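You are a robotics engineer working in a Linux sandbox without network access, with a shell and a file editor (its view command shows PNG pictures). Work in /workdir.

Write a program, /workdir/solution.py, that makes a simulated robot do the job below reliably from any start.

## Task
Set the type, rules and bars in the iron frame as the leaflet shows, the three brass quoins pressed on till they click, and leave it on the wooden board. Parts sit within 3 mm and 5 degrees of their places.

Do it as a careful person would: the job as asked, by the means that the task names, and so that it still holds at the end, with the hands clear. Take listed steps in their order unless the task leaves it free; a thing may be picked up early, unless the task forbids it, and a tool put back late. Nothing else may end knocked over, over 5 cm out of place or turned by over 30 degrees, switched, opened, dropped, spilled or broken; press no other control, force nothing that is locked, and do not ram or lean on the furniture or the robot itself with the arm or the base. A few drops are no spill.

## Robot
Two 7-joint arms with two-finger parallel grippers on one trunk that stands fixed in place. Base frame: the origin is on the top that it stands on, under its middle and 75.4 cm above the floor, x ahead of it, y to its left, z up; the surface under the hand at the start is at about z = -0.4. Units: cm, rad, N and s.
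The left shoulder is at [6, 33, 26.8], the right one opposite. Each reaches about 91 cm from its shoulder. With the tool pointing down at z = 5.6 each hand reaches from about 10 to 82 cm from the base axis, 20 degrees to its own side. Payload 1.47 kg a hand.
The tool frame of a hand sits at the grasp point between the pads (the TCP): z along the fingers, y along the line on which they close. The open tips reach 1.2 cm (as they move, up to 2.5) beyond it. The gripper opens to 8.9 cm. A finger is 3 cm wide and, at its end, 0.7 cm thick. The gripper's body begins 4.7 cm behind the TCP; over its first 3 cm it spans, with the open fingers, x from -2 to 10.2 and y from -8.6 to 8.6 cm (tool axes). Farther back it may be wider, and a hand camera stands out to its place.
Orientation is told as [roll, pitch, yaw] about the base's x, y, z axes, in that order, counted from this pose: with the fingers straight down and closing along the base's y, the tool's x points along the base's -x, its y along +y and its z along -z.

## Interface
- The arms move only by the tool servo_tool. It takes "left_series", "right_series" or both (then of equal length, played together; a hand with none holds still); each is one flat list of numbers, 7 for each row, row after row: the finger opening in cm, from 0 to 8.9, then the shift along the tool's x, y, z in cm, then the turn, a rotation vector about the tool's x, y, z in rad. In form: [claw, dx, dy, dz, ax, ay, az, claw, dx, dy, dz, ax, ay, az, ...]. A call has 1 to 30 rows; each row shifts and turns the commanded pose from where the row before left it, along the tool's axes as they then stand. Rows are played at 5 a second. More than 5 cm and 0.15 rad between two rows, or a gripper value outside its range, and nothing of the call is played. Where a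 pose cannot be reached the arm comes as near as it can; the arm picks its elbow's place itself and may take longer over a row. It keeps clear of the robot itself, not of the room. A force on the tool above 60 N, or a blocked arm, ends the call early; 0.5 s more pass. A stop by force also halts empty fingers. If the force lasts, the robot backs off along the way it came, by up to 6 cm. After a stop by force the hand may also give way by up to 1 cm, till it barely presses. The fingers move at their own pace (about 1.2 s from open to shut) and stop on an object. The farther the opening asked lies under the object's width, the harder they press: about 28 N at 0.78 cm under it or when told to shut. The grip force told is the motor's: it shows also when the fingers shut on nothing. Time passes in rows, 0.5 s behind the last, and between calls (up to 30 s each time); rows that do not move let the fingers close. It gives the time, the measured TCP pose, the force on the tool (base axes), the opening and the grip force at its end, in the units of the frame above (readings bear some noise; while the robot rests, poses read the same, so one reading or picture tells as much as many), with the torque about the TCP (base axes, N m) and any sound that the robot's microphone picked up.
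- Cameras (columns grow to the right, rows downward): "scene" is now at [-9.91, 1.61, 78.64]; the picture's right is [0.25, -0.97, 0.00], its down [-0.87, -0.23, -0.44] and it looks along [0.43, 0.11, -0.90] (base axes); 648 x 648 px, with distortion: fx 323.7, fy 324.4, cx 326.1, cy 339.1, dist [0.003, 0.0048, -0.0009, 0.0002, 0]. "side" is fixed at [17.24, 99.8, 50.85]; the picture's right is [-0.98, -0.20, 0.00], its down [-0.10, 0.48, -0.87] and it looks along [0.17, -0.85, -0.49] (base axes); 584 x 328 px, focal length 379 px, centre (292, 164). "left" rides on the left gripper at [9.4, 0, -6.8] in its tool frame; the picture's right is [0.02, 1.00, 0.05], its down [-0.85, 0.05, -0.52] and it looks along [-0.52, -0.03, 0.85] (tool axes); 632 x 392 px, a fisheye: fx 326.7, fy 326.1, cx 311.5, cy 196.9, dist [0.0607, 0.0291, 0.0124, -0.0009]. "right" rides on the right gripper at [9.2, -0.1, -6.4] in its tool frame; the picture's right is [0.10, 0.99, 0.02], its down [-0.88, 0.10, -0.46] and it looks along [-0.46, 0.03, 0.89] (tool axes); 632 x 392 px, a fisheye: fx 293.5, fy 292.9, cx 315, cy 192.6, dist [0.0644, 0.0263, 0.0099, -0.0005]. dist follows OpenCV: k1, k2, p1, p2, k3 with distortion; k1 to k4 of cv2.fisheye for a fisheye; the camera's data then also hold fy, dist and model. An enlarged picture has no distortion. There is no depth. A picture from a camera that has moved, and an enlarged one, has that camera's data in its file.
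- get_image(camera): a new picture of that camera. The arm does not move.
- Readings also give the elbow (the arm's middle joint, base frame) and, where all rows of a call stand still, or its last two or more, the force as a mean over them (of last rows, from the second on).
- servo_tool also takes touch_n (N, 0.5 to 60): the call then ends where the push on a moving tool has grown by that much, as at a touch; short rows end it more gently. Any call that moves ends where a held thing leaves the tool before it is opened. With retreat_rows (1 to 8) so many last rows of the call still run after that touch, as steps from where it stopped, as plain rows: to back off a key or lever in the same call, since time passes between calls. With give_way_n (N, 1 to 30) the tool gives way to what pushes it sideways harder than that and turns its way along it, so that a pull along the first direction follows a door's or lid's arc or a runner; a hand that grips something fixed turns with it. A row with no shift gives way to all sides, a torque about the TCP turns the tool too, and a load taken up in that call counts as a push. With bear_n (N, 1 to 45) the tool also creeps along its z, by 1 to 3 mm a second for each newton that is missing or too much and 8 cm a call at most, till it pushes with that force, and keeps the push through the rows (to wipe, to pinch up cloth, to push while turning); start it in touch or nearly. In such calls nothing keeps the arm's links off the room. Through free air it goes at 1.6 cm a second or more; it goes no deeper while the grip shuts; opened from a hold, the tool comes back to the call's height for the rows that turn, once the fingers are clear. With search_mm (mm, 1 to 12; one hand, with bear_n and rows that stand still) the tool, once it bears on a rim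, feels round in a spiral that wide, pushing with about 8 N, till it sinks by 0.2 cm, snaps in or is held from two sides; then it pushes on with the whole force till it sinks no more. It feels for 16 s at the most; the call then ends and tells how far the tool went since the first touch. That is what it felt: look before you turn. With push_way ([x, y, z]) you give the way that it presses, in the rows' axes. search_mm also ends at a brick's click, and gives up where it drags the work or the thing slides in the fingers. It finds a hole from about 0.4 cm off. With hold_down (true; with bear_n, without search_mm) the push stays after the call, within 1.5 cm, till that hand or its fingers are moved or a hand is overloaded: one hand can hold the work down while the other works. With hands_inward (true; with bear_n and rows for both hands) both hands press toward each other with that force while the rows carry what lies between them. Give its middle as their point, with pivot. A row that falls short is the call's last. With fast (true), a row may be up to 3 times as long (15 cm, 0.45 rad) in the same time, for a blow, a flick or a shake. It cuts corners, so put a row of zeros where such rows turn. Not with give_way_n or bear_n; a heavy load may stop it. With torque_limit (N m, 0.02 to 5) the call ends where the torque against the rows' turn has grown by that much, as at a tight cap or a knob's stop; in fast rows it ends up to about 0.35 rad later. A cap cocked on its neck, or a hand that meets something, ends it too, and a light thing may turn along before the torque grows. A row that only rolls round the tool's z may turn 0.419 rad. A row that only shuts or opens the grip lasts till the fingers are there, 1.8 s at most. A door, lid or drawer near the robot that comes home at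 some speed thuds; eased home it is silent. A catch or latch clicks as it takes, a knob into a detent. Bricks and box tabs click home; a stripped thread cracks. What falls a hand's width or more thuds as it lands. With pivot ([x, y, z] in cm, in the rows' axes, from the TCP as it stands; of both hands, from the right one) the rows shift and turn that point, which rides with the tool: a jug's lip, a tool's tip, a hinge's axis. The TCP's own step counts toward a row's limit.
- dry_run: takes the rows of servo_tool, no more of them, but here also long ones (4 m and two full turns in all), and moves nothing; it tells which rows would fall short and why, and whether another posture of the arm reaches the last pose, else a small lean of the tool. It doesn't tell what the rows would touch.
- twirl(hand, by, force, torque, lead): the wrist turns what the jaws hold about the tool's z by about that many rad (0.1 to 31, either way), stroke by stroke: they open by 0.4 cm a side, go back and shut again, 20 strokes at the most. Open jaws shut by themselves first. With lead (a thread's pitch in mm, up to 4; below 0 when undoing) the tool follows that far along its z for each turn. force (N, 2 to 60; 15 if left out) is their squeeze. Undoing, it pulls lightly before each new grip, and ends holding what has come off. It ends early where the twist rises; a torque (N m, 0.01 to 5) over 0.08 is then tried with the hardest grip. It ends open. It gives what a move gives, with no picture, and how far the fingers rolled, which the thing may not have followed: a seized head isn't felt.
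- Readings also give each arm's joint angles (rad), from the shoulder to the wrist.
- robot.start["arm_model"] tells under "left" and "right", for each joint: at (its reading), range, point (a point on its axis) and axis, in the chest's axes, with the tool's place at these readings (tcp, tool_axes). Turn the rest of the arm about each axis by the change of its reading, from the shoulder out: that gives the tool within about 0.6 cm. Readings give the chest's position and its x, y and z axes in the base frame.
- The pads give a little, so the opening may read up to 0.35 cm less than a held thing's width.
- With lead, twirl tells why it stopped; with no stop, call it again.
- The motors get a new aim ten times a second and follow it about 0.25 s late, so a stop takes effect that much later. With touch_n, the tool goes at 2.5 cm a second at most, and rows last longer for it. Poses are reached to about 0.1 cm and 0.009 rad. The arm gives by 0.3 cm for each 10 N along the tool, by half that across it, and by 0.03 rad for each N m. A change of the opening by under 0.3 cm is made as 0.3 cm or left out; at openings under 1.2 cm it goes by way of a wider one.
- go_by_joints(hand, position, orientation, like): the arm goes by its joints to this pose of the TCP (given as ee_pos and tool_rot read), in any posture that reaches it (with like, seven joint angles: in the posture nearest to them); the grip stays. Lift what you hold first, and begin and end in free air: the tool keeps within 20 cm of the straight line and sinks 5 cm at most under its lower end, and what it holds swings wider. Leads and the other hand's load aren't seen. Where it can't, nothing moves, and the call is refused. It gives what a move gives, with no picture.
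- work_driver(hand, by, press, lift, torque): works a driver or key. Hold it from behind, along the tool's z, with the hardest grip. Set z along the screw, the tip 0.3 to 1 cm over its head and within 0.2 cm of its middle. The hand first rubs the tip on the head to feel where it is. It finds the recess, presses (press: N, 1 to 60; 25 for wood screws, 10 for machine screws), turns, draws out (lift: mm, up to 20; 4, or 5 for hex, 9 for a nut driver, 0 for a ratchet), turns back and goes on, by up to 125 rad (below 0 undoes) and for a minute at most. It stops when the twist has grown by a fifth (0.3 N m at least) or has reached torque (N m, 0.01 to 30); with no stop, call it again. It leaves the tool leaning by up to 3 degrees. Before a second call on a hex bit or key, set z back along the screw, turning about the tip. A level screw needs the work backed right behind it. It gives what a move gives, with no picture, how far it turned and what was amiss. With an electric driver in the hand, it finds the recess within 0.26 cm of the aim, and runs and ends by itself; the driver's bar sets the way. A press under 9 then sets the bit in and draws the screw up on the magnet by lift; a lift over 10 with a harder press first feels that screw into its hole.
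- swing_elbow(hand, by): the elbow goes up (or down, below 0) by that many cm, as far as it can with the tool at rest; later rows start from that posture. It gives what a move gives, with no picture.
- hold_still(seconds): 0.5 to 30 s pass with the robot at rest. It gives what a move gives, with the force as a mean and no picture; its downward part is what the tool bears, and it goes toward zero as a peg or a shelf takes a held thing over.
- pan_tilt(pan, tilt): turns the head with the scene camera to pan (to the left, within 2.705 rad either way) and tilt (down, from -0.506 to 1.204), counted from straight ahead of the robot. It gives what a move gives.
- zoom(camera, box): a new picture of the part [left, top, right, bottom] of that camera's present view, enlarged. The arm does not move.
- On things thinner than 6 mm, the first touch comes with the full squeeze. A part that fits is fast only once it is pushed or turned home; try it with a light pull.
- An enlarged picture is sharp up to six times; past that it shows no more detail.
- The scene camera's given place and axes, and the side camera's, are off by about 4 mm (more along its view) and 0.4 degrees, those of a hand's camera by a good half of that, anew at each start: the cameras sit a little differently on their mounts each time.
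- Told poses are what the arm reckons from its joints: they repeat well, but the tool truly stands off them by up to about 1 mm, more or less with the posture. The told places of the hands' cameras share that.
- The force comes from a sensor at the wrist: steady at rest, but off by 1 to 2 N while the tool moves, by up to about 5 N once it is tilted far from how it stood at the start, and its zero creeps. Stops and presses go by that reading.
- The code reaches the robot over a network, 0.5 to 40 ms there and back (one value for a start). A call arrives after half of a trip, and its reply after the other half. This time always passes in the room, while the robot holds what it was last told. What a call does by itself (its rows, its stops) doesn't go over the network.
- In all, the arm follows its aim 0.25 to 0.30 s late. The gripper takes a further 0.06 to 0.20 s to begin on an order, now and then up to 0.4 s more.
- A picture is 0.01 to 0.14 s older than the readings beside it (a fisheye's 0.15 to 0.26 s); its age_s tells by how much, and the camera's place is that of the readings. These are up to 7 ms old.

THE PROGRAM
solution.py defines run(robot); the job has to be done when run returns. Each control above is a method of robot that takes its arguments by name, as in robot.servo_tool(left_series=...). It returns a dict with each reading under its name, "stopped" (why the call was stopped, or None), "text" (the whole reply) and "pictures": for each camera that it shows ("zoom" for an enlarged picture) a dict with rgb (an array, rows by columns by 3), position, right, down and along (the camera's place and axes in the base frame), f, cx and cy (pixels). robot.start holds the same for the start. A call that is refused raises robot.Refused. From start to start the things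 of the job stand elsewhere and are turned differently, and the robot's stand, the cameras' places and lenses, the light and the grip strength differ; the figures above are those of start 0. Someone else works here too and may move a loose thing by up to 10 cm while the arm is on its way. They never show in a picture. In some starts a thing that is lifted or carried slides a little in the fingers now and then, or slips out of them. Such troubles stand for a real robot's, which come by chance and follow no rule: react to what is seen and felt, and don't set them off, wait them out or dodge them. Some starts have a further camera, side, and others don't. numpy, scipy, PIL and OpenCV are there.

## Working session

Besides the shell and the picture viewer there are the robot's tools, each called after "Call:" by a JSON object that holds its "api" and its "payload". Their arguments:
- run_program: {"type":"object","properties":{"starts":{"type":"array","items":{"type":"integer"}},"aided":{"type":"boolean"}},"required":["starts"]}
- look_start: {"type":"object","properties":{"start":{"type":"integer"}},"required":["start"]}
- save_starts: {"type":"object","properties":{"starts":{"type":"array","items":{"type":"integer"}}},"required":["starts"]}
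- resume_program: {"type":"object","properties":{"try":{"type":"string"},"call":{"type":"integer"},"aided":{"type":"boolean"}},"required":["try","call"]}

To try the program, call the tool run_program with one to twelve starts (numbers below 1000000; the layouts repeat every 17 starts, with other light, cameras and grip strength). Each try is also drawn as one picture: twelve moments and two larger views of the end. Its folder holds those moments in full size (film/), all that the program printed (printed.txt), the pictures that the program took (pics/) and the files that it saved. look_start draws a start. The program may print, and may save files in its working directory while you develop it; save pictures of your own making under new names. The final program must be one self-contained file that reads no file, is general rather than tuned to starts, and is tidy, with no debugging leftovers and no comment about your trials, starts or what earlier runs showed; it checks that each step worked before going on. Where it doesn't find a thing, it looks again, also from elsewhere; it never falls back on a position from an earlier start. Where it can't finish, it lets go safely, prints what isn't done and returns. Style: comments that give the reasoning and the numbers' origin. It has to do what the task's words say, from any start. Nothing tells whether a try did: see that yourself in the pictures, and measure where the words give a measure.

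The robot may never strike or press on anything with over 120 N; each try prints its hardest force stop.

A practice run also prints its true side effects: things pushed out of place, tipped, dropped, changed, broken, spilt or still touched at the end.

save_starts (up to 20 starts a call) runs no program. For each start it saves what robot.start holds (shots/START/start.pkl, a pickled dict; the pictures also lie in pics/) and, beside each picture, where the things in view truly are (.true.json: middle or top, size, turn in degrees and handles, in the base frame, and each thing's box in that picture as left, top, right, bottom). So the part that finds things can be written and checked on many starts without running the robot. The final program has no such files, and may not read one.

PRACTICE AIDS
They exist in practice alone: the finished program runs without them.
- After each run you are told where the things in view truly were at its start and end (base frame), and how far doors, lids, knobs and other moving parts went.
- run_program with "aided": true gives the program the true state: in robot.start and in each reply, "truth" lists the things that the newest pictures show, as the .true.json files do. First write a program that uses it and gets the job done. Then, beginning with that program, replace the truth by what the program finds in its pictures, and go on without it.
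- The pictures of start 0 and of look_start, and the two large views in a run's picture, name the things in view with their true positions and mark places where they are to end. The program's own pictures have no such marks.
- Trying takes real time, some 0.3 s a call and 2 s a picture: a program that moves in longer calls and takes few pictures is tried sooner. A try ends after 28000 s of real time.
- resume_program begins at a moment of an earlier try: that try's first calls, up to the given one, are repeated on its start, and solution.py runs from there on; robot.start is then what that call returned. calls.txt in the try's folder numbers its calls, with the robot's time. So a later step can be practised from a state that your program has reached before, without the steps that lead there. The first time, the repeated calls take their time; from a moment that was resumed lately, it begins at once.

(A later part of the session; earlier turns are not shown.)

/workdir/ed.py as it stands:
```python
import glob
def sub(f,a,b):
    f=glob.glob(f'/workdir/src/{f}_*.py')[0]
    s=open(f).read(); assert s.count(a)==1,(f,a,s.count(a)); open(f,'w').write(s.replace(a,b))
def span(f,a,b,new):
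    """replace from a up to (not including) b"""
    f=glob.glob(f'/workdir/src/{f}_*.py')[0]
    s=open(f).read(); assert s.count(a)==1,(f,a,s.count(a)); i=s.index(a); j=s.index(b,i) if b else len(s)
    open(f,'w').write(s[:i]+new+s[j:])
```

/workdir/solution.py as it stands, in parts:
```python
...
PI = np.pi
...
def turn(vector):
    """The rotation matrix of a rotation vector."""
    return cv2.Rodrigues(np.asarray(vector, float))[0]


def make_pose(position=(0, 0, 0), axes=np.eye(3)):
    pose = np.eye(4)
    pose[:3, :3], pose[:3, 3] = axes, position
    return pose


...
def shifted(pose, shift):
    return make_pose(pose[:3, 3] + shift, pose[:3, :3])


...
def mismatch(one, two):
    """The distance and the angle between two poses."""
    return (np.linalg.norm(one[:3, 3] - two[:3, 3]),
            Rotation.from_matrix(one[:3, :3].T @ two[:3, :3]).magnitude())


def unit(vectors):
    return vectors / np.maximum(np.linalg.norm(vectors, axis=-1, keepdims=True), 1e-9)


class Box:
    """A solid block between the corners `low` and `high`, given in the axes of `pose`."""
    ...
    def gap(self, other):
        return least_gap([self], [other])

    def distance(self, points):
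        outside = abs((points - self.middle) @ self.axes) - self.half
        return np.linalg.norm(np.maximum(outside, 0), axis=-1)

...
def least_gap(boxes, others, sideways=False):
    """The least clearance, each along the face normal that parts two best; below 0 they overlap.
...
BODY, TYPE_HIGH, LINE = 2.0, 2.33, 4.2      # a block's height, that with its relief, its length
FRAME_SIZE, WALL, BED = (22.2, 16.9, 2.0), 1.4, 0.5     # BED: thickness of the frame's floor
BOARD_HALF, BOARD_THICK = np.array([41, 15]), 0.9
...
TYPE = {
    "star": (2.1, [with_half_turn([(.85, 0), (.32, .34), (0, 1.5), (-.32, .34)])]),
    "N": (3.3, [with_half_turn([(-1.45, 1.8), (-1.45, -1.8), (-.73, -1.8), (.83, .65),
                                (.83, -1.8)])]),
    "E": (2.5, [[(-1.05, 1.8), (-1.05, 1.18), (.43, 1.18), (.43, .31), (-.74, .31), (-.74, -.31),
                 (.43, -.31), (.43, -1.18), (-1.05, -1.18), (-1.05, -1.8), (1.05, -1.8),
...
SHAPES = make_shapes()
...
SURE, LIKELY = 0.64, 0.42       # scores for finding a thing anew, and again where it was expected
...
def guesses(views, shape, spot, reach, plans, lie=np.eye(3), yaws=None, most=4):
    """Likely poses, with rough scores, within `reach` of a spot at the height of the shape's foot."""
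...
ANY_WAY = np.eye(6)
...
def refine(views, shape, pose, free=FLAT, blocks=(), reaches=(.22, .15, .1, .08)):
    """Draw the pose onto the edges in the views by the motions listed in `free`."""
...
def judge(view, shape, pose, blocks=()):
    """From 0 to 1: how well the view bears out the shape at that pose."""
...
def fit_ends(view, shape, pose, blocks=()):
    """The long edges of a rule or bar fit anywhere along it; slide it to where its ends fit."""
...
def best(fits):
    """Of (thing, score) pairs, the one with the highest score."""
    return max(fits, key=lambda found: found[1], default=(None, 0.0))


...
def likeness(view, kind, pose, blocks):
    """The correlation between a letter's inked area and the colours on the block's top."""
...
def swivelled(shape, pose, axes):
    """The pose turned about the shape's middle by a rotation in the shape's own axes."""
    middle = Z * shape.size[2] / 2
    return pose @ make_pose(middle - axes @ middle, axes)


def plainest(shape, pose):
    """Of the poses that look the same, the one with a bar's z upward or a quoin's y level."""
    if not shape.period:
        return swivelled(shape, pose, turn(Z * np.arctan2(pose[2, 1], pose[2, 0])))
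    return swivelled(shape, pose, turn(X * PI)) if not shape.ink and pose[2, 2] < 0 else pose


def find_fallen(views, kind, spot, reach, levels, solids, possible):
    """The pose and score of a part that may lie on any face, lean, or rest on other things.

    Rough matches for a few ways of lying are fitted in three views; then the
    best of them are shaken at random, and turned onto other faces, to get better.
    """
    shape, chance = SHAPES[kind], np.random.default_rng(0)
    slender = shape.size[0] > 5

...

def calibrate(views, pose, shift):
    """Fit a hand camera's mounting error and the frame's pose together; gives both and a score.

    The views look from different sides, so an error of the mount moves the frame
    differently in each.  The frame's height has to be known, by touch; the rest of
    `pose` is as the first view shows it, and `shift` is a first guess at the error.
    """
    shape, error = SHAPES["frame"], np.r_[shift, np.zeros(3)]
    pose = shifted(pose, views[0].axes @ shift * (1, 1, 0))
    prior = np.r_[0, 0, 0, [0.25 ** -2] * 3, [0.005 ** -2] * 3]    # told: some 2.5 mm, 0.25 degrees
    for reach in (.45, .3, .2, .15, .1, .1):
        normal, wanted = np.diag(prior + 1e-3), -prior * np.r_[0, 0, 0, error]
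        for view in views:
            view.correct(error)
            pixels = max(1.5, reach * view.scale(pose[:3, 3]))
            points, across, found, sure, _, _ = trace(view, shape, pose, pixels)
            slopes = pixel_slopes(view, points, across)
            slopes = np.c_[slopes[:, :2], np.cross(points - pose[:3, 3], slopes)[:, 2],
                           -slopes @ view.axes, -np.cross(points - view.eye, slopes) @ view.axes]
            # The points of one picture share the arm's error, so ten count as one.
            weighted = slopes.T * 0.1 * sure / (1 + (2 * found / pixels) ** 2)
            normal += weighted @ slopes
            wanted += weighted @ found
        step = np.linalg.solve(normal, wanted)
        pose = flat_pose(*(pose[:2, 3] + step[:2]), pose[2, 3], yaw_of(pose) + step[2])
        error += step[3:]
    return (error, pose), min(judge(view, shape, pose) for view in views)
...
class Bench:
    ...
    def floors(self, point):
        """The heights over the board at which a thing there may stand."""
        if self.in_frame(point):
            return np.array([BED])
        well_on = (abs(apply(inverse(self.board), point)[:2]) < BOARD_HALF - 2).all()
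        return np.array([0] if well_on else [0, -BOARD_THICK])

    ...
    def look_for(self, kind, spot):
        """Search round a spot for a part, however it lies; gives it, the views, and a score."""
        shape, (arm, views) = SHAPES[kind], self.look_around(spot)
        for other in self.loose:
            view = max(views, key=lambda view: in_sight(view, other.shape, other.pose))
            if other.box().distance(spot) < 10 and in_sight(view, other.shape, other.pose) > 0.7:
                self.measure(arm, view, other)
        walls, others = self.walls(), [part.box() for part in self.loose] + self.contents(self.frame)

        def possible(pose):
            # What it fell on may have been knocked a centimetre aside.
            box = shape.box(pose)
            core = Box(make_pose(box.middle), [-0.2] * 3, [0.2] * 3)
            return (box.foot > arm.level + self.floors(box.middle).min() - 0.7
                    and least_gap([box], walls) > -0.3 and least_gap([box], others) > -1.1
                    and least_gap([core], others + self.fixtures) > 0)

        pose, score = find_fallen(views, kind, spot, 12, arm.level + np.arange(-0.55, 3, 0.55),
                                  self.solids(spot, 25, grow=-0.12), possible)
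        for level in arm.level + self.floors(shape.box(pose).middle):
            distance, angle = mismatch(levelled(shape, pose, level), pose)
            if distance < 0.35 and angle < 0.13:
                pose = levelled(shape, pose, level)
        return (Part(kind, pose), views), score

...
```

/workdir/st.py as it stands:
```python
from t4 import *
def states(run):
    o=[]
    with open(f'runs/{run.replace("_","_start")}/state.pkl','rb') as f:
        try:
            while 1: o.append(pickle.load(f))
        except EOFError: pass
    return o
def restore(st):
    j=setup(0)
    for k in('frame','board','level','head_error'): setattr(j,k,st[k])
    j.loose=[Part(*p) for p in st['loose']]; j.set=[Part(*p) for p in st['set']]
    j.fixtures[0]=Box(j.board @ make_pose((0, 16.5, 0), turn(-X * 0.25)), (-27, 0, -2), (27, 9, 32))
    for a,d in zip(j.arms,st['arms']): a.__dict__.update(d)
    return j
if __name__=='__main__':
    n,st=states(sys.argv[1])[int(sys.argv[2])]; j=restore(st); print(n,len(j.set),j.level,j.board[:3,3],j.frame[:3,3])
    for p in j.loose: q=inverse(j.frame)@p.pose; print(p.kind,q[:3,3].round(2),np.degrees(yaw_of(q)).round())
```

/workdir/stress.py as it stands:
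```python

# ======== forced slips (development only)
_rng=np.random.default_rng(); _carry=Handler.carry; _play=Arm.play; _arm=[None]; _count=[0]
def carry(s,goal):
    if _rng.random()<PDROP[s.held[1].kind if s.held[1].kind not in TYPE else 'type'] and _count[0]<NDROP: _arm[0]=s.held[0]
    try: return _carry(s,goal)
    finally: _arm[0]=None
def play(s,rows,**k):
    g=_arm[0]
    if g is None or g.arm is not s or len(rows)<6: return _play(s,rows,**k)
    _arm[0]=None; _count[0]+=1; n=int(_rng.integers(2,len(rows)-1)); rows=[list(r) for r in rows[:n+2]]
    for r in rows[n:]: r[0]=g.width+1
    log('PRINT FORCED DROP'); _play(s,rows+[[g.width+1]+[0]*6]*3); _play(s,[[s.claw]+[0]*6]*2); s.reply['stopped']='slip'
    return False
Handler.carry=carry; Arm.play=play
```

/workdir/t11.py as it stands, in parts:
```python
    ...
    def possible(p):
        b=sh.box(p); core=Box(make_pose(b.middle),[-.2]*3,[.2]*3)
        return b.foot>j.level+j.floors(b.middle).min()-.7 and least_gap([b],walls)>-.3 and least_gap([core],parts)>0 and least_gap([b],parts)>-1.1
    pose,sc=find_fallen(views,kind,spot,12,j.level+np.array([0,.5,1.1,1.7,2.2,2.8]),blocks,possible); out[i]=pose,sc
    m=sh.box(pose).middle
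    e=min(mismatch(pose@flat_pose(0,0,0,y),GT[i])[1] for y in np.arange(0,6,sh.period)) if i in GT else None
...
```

View /workdir/v/a.png

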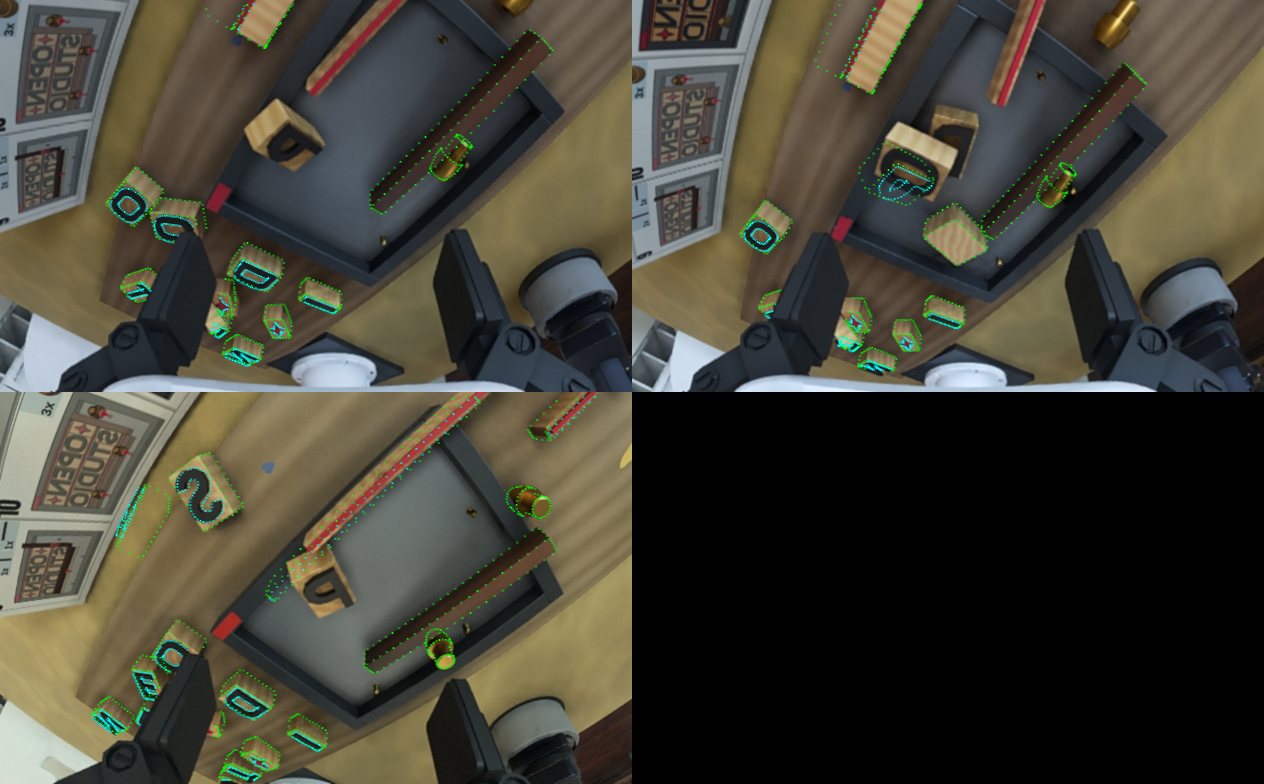

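```bash
cd /workdir && cat > /tmp/e5.py <<'E'
import sys; sys.path.insert(0,'/workdir')
from ed import *
span('c','def find_fallen(','def calibrate(','''def find_fallen(views, kind, spot, reach, levels, solids, doubt):
    """The pose and score of a part that may lie on any face, lean, or rest on other things.

    Rough matches for a few ways of lying are fitted in three views; then the
    best of them are shaken at random, and turned onto other faces, to get better.
    `doubt` tells how much speaks against the part's filling a certain block of space.
    """
    shape, chance = SHAPES[kind], np.random.default_rng(0)
    slender = shape.size[0] > 5

    def around(pose):
        box = shape.box(pose)
        return [other for other in solids
                if other.distance(box.middle) < box.half.max() + 2 and other.gap(box) > -0.3]

    def settle(start, reaches=(.4, .28, .18, .12, .08)):
        blocks = around(start)
        pose = plainest(shape, refine(views, shape, start, ANY_WAY, blocks, reaches))
        score = np.sort([judge(view, shape, pose, blocks) for view in views]) @ (0.2, 0.4, 0.4)
        if kind in TYPE and score > LIKELY:     # the bare block fits as well upside down
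            score += 0.4 * max([0] + [likeness(view, kind, pose, blocks) - 0.3 for view in views
                                      if unit(view.eye - pose[:3, 3]) @ pose[:3, 2] > 0.3])
        return pose, score - doubt(shape.box(pose))

    def leading(fits, count):
        chosen = []
        for pose, _ in sorted(fits, key=lambda found: -found[1]):
            if len(chosen) < count and all(np.dot(mismatch(pose, other), (1, 4)) > 0.9
                                           for other in chosen):
                chosen.append(pose)
        return chosen

    ways = [X] if slender or not shape.period else [X, -X, Y, -Y]
    lies = [turn(way * angle) for way in ways for angle in (0.55, PI / 2)] + [np.eye(3), turn(X * PI)]
    fits = []
    for lie in lies[:-1] if slender else lies:
        starts = [(pose, score - 0.3 * doubt(shape.box(pose))) for level in levels
                  for pose, score in guesses(views, shape, (*spot[:2], level), reach, {}, lie, most=25)]
        fits += [settle(start) for start in leading(starts, 200 // len(lies))]
    faces = [axes for axes in Rotation.create_group("O").as_matrix()
             if not slender or abs(axes[0, 0]) > 0.5]
    wobble = (0.2, 0.03, 0.03) if slender else (0.2,) * 3
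    for count in (12, 6, 3, 2):
        for pose in leading(fits, count):
            for axes in faces + [np.eye(3)] * 12:
                shaken = swivelled(shape, pose, axes @ turn(chance.normal(0, wobble)))
                fits.append(settle(shifted(shaken, chance.normal(0, 0.11 * count ** 0.5, 3))))
            if slender:
                fits += [settle(fit_ends(view, shape, pose, around(pose)), (.12, .08))
                         for view in views]
    return best(fits)


''')
span('e','        def possible(pose):\n            # What it fell','        for level in arm.level + self.floors(shape','''        def doubt(box):
            # It cannot be in the floor or a wall, but it may have knocked a part aside.
            core = Box(make_pose(box.middle), [-0.2] * 3, [0.2] * 3)
            return (max(0, arm.level + self.floors(box.middle).min() - 0.4 - box.foot)
                    + max(0, -0.25 - least_gap([box], walls))
                    + 0.2 * max(0, -0.2 - least_gap([box], others))
                    + (least_gap([core], others + self.fixtures) < 0))

        levels = arm.level + np.r_[-BOARD_THICK, np.linspace(0, BED + TYPE_HIGH, 6)]
        solids = self.solids(spot, 25, grow=-0.12)
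        pose, score = find_fallen(views, kind, spot, 12, levels, solids, doubt)
''')
s=open('/workdir/t11.py').read()
i=s.index('    walls=');k=s.index('    m=sh.box')
s=s[:i]+'''    j.look_around=lambda s:(j.arms[0],views); j.arms[0].level=j.level
    (part,_),sc=j.look_for(kind,spot); pose=part.pose; out[i]=pose,sc
'''+s[k:]
open('/workdir/t11.py','w').write(s)
E
python3 /tmp/e5.py; export OMP_NUM_THREADS=1; python3 t11.py 9,11,17,19,29 > /tmp/a.txt 2>&1 & python3 t11.py 8,21,2,43,12 > /tmp/b.txt 2>&1; wait; cat /tmp/a.txt /tmp/b.txt
cat > bs.sh <<'E'
(cat src/[a-y]_*.py src/z_dev.py; echo "PDROP=$1; NDROP=$2"; cat stress.py) > solution.py && python3 -m py_compile solution.py
E
sh bs.sh "{'type':.15,'rule':.2,'long bar':.25,'short bar':.25,'quoin':.25}" 5
```

```text
Traceback (most recent call last):
  File "/workdir/t11.py", line 12, in <module>
    (part,_),sc=j.look_for(kind,spot); pose=part.pose; out[i]=pose,sc
                ~~~~~~~~~~^^^^^^^^^^^
  File "<string>", line 263, in look_for
  File "<string>", line 220, in measure
  File "<string>", line 93, in in_the_way
  File "<string>", line 85, in solids
AttributeError: 'list' object has no attribute 'values'
Traceback (most recent call last):
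  File "/workdir/t11.py", line 12, in <module>
    (part,_),sc=j.look_for(kind,spot); pose=part.pose; out[i]=pose,sc
                ~~~~~~~~~~^^^^^^^^^^^
  File "<string>", line 263, in look_for
  File "<string>", line 220, in measure
  File "<string>", line 93, in in_the_way
  File "<string>", line 85, in solids
AttributeError: 'list' object has no attribute 'values'
```

```bash
cd /workdir && sed -i "s/j.set=\[Part(\*p) for p in st\['set'\]\]/j.set=dict(zip(PLACES,[Part(*p) for p in st['set']]))/" st.py; export OMP_NUM_THREADS=1; python3 t11.py 9,11,17,19,29 > /tmp/a.txt 2>&1 & python3 t11.py 8,21,2,43,12 > /tmp/b.txt 2>&1; wait; cat /tmp/a.txt /tmp/b.txt
```

```text
9 P 1.01 t34 /33 d0.11 e1 34s | 11 O 0.74 t14 /13 d0.05 e0 38s | 17 P 1.02 t24 /23 d0.13 e1 34s | 19 S 0.91 t91 /90 d0.06 e0 32s | 29 long bar 0.66 t88 foot0.04  32s | 8 S 0.82 t42 /41 d0.02 e1 34s | 21 D 0.80 t90 /90 d0.06 e179 37s | 2 quoin 0.62 t90 foot0.50  18s | 43 star 0.98 t90 /90 d0.07 e1 30s | 12 rule 0.64 t0 /0 d0.02  39s | 
```

Call:
{"api": "run_program", "payload": {"starts": [136,137,138,140,141,143,144,146]}}

```text
start 136: the program ran to its end; ended at 3028 s after 1178 calls; force stops 0; side effects: none; picture: runs/020_start136/film.png
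truly, at the start (base frame, cm): iron frame middle [30.3, 12.7, 1.5], turned -98.0 degrees; wooden board top [32.2, 12.5, -0.4], turned -98.0 degrees; wooden rule middle [36.5, -11.3, 1.7], turned -103.0 degrees; star ornament middle [36.1, 34.3, 1.7], turned -2.0 degrees; wood letter n middle [43.3, 48.3, 1.7], turned -85.0 degrees; wood letter e middle [35.2, 39.1, 1.7], turned 103.0 degrees; wood letter p middle [37.1, 48.3, 1.7], turned -109.0 degrees; wood letter o middle [40.3, 27.1, 1.7], turned -92.0 degrees; star ornament middle [28.9, 35.6, 1.7], turned 64.0 degrees; wooden rule middle [34.4, -8.6, 1.7], turned 75.0 degrees; wood letter o middle [43.1, 38.1, 1.7], turned 131.0 degrees; wood letter i middle [26.1, 29.7, 1.7], turned -98.0 degrees; wood letter d middle [46.6, 15.9, 1.7], turned 82.0 degrees; wood letter u middle [12.0, 41.9, 0.8], turned -104.0 degrees; wood letter t middle [45.5, 22.3, 1.7], turned 42.0 degrees; wood letter s middle [28.6, 42.1, 1.7], turned -95.0 degrees
truly, at the end (base frame, cm): iron frame middle [30.3, 12.7, 1.5], turned -97.0 degrees; wooden board top [32.2, 12.5, -0.4], turned -98.0 degrees; wooden rule middle [32.2, 14.2, 2.2], turned 83.0 degrees; star ornament middle [35.6, 20.7, 2.2], turned 83.0 degrees; wood letter n middle [35.2, 18.1, 2.2], turned -97.0 degrees; wood letter e middle [34.8, 15.2, 2.2], turned -97.0 degrees; wood letter p middle [34.5, 12.5, 2.2], turned -97.0 degrees; wood letter o middle [34.1, 9.5, 2.2], turned -97.0 degrees; star ornament middle [33.8, 6.9, 2.2], turned 83.0 degrees; wooden rule middle [27.1, 14.8, 2.2], turned 82.0 degrees; wood letter o middle [30.5, 20.9, 2.2], turned 83.0 degrees; wood letter i middle [30.2, 18.6, 2.2], turned -97.0 degrees; wood letter d middle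 [29.9, 16.3, 2.2], turned -97.0 degrees; wood letter u middle [29.5, 13.3, 2.2], turned -97.0 degrees; wood letter t middle [29.2, 10.4, 2.4], turned 101.0 degrees; wood letter s middle [28.7, 7.5, 2.2], turned -97.0 degrees
set 13

start 137: the program ran to its end; ended at 1720 s after 776 calls; force stops 0; side effects: none; picture: runs/020_start137/film.png
truly, at the start (base frame, cm): iron frame middle [27.2, -17.5, 0.9], turned -91.0 degrees; wooden board top [29.1, -17.5, -1.0], turned -91.0 degrees; wooden rule middle [37.3, -37.1, 1.0], turned 83.0 degrees; star ornament middle [35.3, 0.6, 1.0], turned -30.0 degrees; wood letter n middle [38.0, 8.9, 1.0], turned -166.0 degrees; wood letter e middle [3.0, 17.1, 0.2], turned -134.0 degrees; wood letter p middle [28.8, 11.6, 1.0], turned 16.0 degrees; wood letter o middle [41.6, -4.3, 1.0], turned -39.0 degrees; star ornament middle [21.3, 4.6, 1.0], turned -54.0 degrees; wooden rule middle [34.3, -39.2, 1.0], turned 89.0 degrees; wood letter o middle [38.4, 15.2, 1.0], turned 150.0 degrees; wood letter i middle [21.3, -1.6, 1.0], turned -91.0 degrees; wood letter d middle [28.8, -1.7, 1.0], turned -91.0 degrees; wood letter u middle [11.1, 9.3, 0.2], turned 12.0 degrees; wood letter t middle [26.5, 16.8, 1.0], turned -79.0 degrees; wood letter s middle [40.2, -10.3, 1.0], turned 98.0 degrees
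truly, at the end (base frame, cm): iron frame middle [27.2, -17.5, 0.9], turned -91.0 degrees; wooden board top [29.1, -17.5, -1.0], turned -91.0 degrees; wooden rule middle [33.9, -15.9, 1.5], turned 89.0 degrees; star ornament middle [31.5, -8.9, 1.5], turned -91.0 degrees; wood letter n middle [31.4, -11.6, 1.5], turned 89.0 degrees; wood letter e middle [31.4, -14.5, 1.5], turned -91.0 degrees; wood letter p middle [31.4, -17.2, 1.5], turned -91.0 degrees; wood letter o middle [31.3, -20.2, 1.5], turned -91.0 degrees; star ornament middle [31.3, -22.8, 1.5], turned -91.0 degrees; wooden rule middle [23.9, -15.8, 1.5], turned 89.0 degrees; wood letter o middle [26.5, -9.4, 1.5], turned 89.0 degrees; wood letter i middle [26.4, -11.7, 1.5], turned -91.0 degrees; wood letter d middle [26.4, -13.9, 1.5], turned -91.0 degrees; wood letter u middle [26.4, -17.0, 1.5], turned -91.0 degrees; wood letter t middle [26.3, -19.9, 1.5], turned -91.0 degrees; wood letter s middle [26.3, -22.5, 1.5], turned 89.0 degrees
set 15

start 138: the program ran to its end; ended at 5157 s after 1757 calls; force stops 0; side effects: none; picture: runs/020_start138/film.png
truly, at the start (base frame, cm): iron frame middle [30.7, -6.3, 1.8], turned -77.0 degrees; wooden board top [32.6, -5.9, -0.1], turned -77.0 degrees; wooden rule middle [45.4, -25.6, 1.9], turned 104.0 degrees; star ornament middle [26.8, 17.0, 1.9], turned 117.0 degrees; wood letter n middle [41.6, 9.0, 1.9], turned -129.0 degrees; wood letter e middle [35.8, 11.7, 1.9], turned 14.0 degrees; wood letter p middle [25.4, 27.9, 1.9], turned 95.0 degrees; wood letter o middle [32.8, 29.9, 1.9], turned 136.0 degrees; star ornament middle [5.7, 10.1, 1.1], turned -86.0 degrees; wooden rule middle [42.3, -24.7, 1.9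], turned 105.0 degrees; wood letter o middle [17.1, 26.5, 1.9], turned 96.0 degrees; wood letter i middle [21.2, 7.6, 1.9], turned -77.0 degrees; wood letter d middle [28.6, 9.3, 1.9], turned -77.0 degrees; wood letter u middle [32.7, 22.0, 1.9], turned 104.0 degrees; wood letter t middle [41.7, 15.1, 1.9], turned 23.0 degrees; wood letter s middle [16.4, 21.2, 1.9], turned 103.0 degrees
truly, at the end (base frame, cm): iron frame middle [30.7, -6.3, 1.8], turned -77.0 degrees; wooden board top [32.6, -5.9, -0.1], turned -77.0 degrees; wooden rule middle [27.1, -5.5, 2.4], turned 103.0 degrees; star ornament middle [32.8, 3.1, 2.4], turned 103.0 degrees; wood letter n middle [33.5, 0.4, 2.4], turned -77.0 degrees; wood letter e middle [34.1, -2.4, 2.4], turned -77.0 degrees; wood letter p middle [34.7, -5.0, 2.4], turned -77.0 degrees; wood letter o middle [28.1, 1.4, 2.4], turned 103.0 degrees; star ornament middle [36.0, -10.5, 2.4], turned -77.0 degrees; wooden rule middle [32.0, -4.3, 2.4], turned 103.0 degrees; wood letter o middle [35.4, -7.9, 2.4], turned 103.0 degrees; wood letter i middle [28.6, -0.8, 2.4], turned -77.0 degrees; wood letter d middle [29.1, -3.0, 2.4], turned -77.0 degrees; wood letter u middle [29.8, -6.0, 2.4], turned -77.0 degrees; wood letter t middle [30.5, -8.8, 2.4], turned -77.0 degrees; wood letter s middle [31.1, -11.4, 2.4], turned 103.0 degrees
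set 15

start 140: the program ran to its end; ended at 3688 s after 1466 calls; force stops 1, the hardest at 60 N; side effects: none; picture: runs/020_start140/film.png
truly, at the start (base frame, cm): iron frame middle [27.6, -9.5, 1.7], turned -88.0 degrees; wooden board top [29.6, -9.4, -0.2], turned -88.0 degrees; wooden rule middle [41.6, -31.4, 1.8], turned 96.0 degrees; star ornament middle [42.1, 10.7, 1.8], turned 111.0 degrees; wood letter n middle [17.7, 25.0, 1.8], turned -122.0 degrees; wood letter e middle [25.9, 20.1, 1.8], turned 106.0 degrees; wood letter p middle [26.3, 27.2, 1.8], turned 47.0 degrees; wood letter o middle [42.2, -2.9, 1.8], turned 5.0 degrees; star ornament middle [21.8, 13.6, 1.8], turned 97.0 degrees; wooden rule middle [36.2, -31.6, 1.8], turned 92.0 degrees; wood letter o middle [35.8, 26.4, 1.8], turned -88.0 degrees; wood letter i middle [20.6, 6.7, 1.8], turned -88.0 degrees; wood letter d middle [28.5, 7.0, 1.8], turned -88.0 degrees; wood letter u middle [42.7, -11.0, 1.8], turned -37.0 degrees; wood letter t middle [36.0, 15.6, 1.8], turned 106.0 degrees; wood letter s middle [19.0, 19.9, 1.8], turned 79.0 degrees
truly, at the end (base frame, cm): iron frame middle [27.6, -9.5, 1.7], turned -88.0 degrees; wooden board top [29.6, -9.4, -0.2], turned -88.0 degrees; wooden rule middle [39.4, 3.6, 1.8], turned 96.0 degrees; star ornament middle [45.4, 2.5, 0.9], turned 9.0 degrees; wood letter n middle [31.5, -3.4, 2.3], turned 92.0 degrees; wood letter e middle [31.6, -6.3, 2.3], turned -88.0 degrees; wood letter p middle [31.7, -9.0, 2.3], turned -88.0 degrees; wood letter o middle [31.9, -12.0, 2.3], turned -88.0 degrees; star ornament middle [31.4, -0.7, 2.3], turned 92.0 degrees; wooden rule middle [38.3, -32.5, 1.1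], turned 84.0 degrees; wood letter o middle [35.8, 26.5, 1.8], turned -88.0 degrees; wood letter i middle [20.6, 6.8, 1.8], turned -88.0 degrees; wood letter d middle [28.4, 7.5, 1.8], turned -88.0 degrees; wood letter u middle [42.7, -11.0, 1.8], turned -37.0 degrees; wood letter t middle [36.0, 15.6, 1.8], turned 106.0 degrees; wood letter s middle [19.0, 19.9, 1.8], turned 79.0 degrees
set 6

start 141: the program ran to its end; ended at 1174 s after 733 calls; force stops 0; side effects: none; picture: runs/020_start141/film.png
truly, at the start (base frame, cm): iron frame middle [27.6, -7.7, 1.4], turned -89.0 degrees; wooden board top [29.5, -7.7, -0.5], turned -89.0 degrees; wooden rule middle [39.8, -28.6, 1.5], turned 104.0 degrees; star ornament middle [28.3, 14.4, 1.5], turned 31.0 degrees; wood letter n middle [37.3, 20.6, 1.5], turned -90.0 degrees; wood letter e middle [39.5, -0.6, 1.5], turned -173.0 degrees; wood letter p middle [19.8, 27.9, 1.5], turned -100.0 degrees; wood letter o middle [40.6, 7.9, 1.5], turned -88.0 degrees; star ornament middle [21.3, 16.3, 1.5], turned -118.0 degrees; wooden rule middle [34.4, -30.7, 1.5], turned 94.0 degrees; wood letter o middle [34.9, 29.0, 1.5], turned -107.0 degrees; wood letter i middle [21.2, 8.4, 1.5], turned -89.0 degrees; wood letter d middle [35.8, 8.7, 1.5], turned 104.0 degrees; wood letter u middle [28.4, 28.7, 1.5], turned -173.0 degrees; wood letter t middle [22.0, 21.7, 1.5], turned 36.0 degrees; wood letter s middle [29.7, 20.1, 1.5], turned 163.0 degrees
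truly, at the end (base frame, cm): iron frame middle [27.7, -7.6, 1.4], turned -89.0 degrees; wooden board top [29.5, -7.7, -0.5], turned -89.0 degrees; wooden rule middle [24.3, -6.0, 2.0], turned -89.0 degrees; star ornament middle [31.7, 1.0, 2.0], turned 91.0 degrees; wood letter n middle [31.8, -1.7, 2.0], turned -89.0 degrees; wood letter e middle [31.8, -4.6, 2.0], turned -89.0 degrees; wood letter p middle [31.8, -7.2, 2.0], turned -89.0 degrees; wood letter o middle [31.9, -10.3, 2.0], turned -89.0 degrees; star ornament middle [31.9, -12.9, 2.0], turned -89.0 degrees; wooden rule middle [29.3, -6.0, 2.0], turned 91.0 degrees; wood letter o middle [26.7, 0.4, 2.0], turned -89.0 degrees; wood letter i middle [26.8, -1.9, 2.0], turned -89.0 degrees; wood letter d middle [26.8, -4.1, 2.0], turned -89.0 degrees; wood letter u middle [26.8, -7.2, 2.0], turned -89.0 degrees; wood letter t middle [26.9, -10.0, 2.0], turned -89.0 degrees; wood letter s middle [26.9, -12.7, 2.0], turned 91.0 degrees
set 20

start 143: the program ran to its end; ended at 2835 s after 1334 calls; force stops 0; side effects: none; picture: runs/020_start143/film.png
truly, at the start (base frame, cm): iron frame middle [28.5, 4.7, 1.2], turned -91.0 degrees; wooden board top [30.5, 4.7, -0.7], turned -91.0 degrees; wooden rule middle [39.5, -17.9, 1.4], turned 89.0 degrees; star ornament middle [29.1, 26.0, 1.4], turned 97.0 degrees; wood letter n middle [37.6, 32.4, 1.4], turned -178.0 degrees; wood letter e middle [43.5, 4.6, 1.4], turned 173.0 degrees; wood letter p middle [43.7, 16.1, 1.4], turned 80.0 degrees; wood letter o middle [39.0, 19.7, 1.4], turned 95.0 degrees; star ornament middle [20.6, 27.4, 1.4], turned 76.0 degrees; wooden rule middle [35.7, -16.7, 1.4], turned 89.0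 degrees; wood letter o middle [21.2, 38.8, 1.4], turned 33.0 degrees; wood letter i middle [22.4, 20.4, 1.4], turned -91.0 degrees; wood letter d middle [30.3, 20.2, 1.4], turned -91.0 degrees; wood letter u middle [39.3, 39.4, 1.4], turned -178.0 degrees; wood letter t middle [39.9, 25.8, 1.4], turned -98.0 degrees; wood letter s middle [21.0, 32.4, 1.4], turned -117.0 degrees
truly, at the end (base frame, cm): iron frame middle [28.5, 4.7, 1.2], turned -91.0 degrees; wooden board top [30.5, 4.7, -0.7], turned -91.0 degrees; wooden rule middle [30.2, 6.4, 1.9], turned 89.0 degrees; star ornament middle [32.9, 13.3, 1.9], turned 89.0 degrees; wood letter n middle [32.8, 10.6, 1.9], turned 89.0 degrees; wood letter e middle [32.7, 7.7, 1.9], turned -91.0 degrees; wood letter p middle [32.7, 5.0, 1.9], turned -91.0 degrees; wood letter o middle [32.6, 2.0, 1.9], turned 89.0 degrees; star ornament middle [32.5, -0.7, 1.9], turned 89.0 degrees; wooden rule middle [25.2, 6.5, 1.9], turned -91.0 degrees; wood letter o middle [27.9, 12.8, 1.9], turned -91.0 degrees; wood letter i middle [27.8, 10.5, 1.9], turned -91.0 degrees; wood letter d middle [27.8, 8.3, 1.9], turned -91.0 degrees; wood letter u middle [27.7, 5.2, 1.9], turned -91.0 degrees; wood letter t middle [27.6, 2.4, 1.9], turned -91.0 degrees; wood letter s middle [27.6, -0.3, 1.9], turned -91.0 degrees
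set 20

start 144: the program ran to its end; ended at 2615 s after 1158 calls; force stops 0; side effects: none; picture: runs/020_start144/film.png
truly, at the start (base frame, cm): iron frame middle [25.6, 11.4, 1.7], turned -104.0 degrees; wooden board top [27.5, 10.9, -0.2], turned -104.0 degrees; wooden rule middle [35.4, 4.5, 1.9], turned 79.0 degrees; star ornament middle [32.2, 32.8, 1.9], turned 79.0 degrees; wood letter n middle [25.2, 43.9, 1.9], turned 165.0 degrees; wood letter e middle [13.8, 42.5, 1.0], turned 158.0 degrees; wood letter p middle [40.8, 27.4, 1.9], turned 71.0 degrees; wood letter o middle [41.0, 18.6, 1.9], turned -54.0 degrees; star ornament middle [23.6, 35.3, 1.9], turned 94.0 degrees; wooden rule middle [28.7, -11.6, 1.9], turned 81.0 degrees; wood letter o middle [33.8, 45.0, 1.9], turned 169.0 degrees; wood letter i middle [23.1, 27.9, 1.9], turned -104.0 degrees; wood letter d middle [30.7, 26.0, 1.9], turned -104.0 degrees; wood letter u middle [43.8, 40.4, 1.9], turned -17.0 degrees; wood letter t middle [40.1, 34.2, 1.9], turned -120.0 degrees; wood letter s middle [35.1, 37.2, 1.9], turned 77.0 degrees
truly, at the end (base frame, cm): iron frame middle [25.6, 11.4, 1.7], turned -104.0 degrees; wooden board top [27.5, 10.9, -0.2], turned -104.0 degrees; wooden rule middle [32.5, 11.4, 2.4], turned 76.0 degrees; star ornament middle [31.7, 18.8, 2.4], turned 76.0 degrees; wood letter n middle [31.1, 16.2, 2.4], turned 76.0 degrees; wood letter e middle [30.4, 13.3, 2.4], turned -104.0 degrees; wood letter p middle [29.7, 10.7, 2.4], turned -104.0 degrees; wood letter o middle [29.0, 7.8, 2.4], turned -104.0 degrees; star ornament middle [28.4, 5.2, 2.4], turned 76.0 degrees; wooden rule middle [27.6, 12.6, 2.4], turned 76.0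 degrees; wood letter o middle [26.7, 19.4, 2.4], turned 76.0 degrees; wood letter i middle [26.2, 17.2, 2.4], turned -104.0 degrees; wood letter d middle [25.6, 14.9, 2.4], turned -104.0 degrees; wood letter u middle [24.8, 11.7, 2.4], turned -104.0 degrees; wood letter t middle [24.2, 9.1, 2.6], turned 158.0 degrees; wood letter s middle [23.6, 6.7, 2.4], turned 76.0 degrees
set 13

start 146: the program ran to its end; ended at 1162 s after 734 calls; force stops 0; side effects: none; picture: runs/020_start146/film.png
truly, at the start (base frame, cm): iron frame middle [30.5, 4.6, 0.9], turned -80.0 degrees; wooden board top [32.4, 4.9, -0.9], turned -80.0 degrees; wooden rule middle [44.8, -16.2, 1.1], turned 104.0 degrees; star ornament middle [28.6, 27.7, 1.1], turned 37.0 degrees; wood letter n middle [16.6, 35.9, 1.1], turned -65.0 degrees; wood letter e middle [27.1, 33.2, 1.1], turned -85.0 degrees; wood letter p middle [43.5, 10.6, 1.1], turned -100.0 degrees; wood letter o middle [37.6, 21.1, 1.1], turned -52.0 degrees; star ornament middle [21.6, 26.9, 1.1], turned -128.0 degrees; wooden rule middle [40.5, -15.1, 1.1], turned 88.0 degrees; wood letter o middle [42.0, 21.8, 1.1], turned 173.0 degrees; wood letter i middle [21.9, 19.5, 1.1], turned -80.0 degrees; wood letter d middle [29.2, 20.8, 1.1], turned -80.0 degrees; wood letter u middle [25.6, 40.5, 1.1], turned 132.0 degrees; wood letter t middle [36.1, 33.9, 1.1], turned 160.0 degrees; wood letter s middle [19.8, 31.9, 1.1], turned 100.0 degrees
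truly, at the end (base frame, cm): iron frame middle [30.6, 4.7, 0.9], turned -80.0 degrees; wooden board top [32.4, 4.9, -0.9], turned -80.0 degrees; wooden rule middle [27.0, 5.7, 1.6], turned 100.0 degrees; star ornament middle [33.2, 13.9, 1.6], turned 100.0 degrees; wood letter n middle [33.7, 11.2, 1.6], turned -80.0 degrees; wood letter e middle [34.1, 8.4, 1.6], turned -80.0 degrees; wood letter p middle [34.6, 5.7, 1.6], turned -80.0 degrees; wood letter o middle [35.1, 2.8, 1.6], turned -80.0 degrees; star ornament middle [35.6, 0.1, 1.6], turned -80.0 degrees; wooden rule middle [36.8, 7.4, 1.6], turned 100.0 degrees; wood letter o middle [28.4, 12.5, 1.6], turned 100.0 degrees; wood letter i middle [28.8, 10.2, 1.6], turned -80.0 degrees; wood letter d middle [29.1, 8.0, 1.6], turned -80.0 degrees; wood letter u middle [29.6, 5.0, 1.6], turned -80.0 degrees; wood letter t middle [30.1, 2.2, 1.6], turned -80.0 degrees; wood letter s middle [30.6, -0.5, 1.6], turned 100.0 degrees
set 20
```

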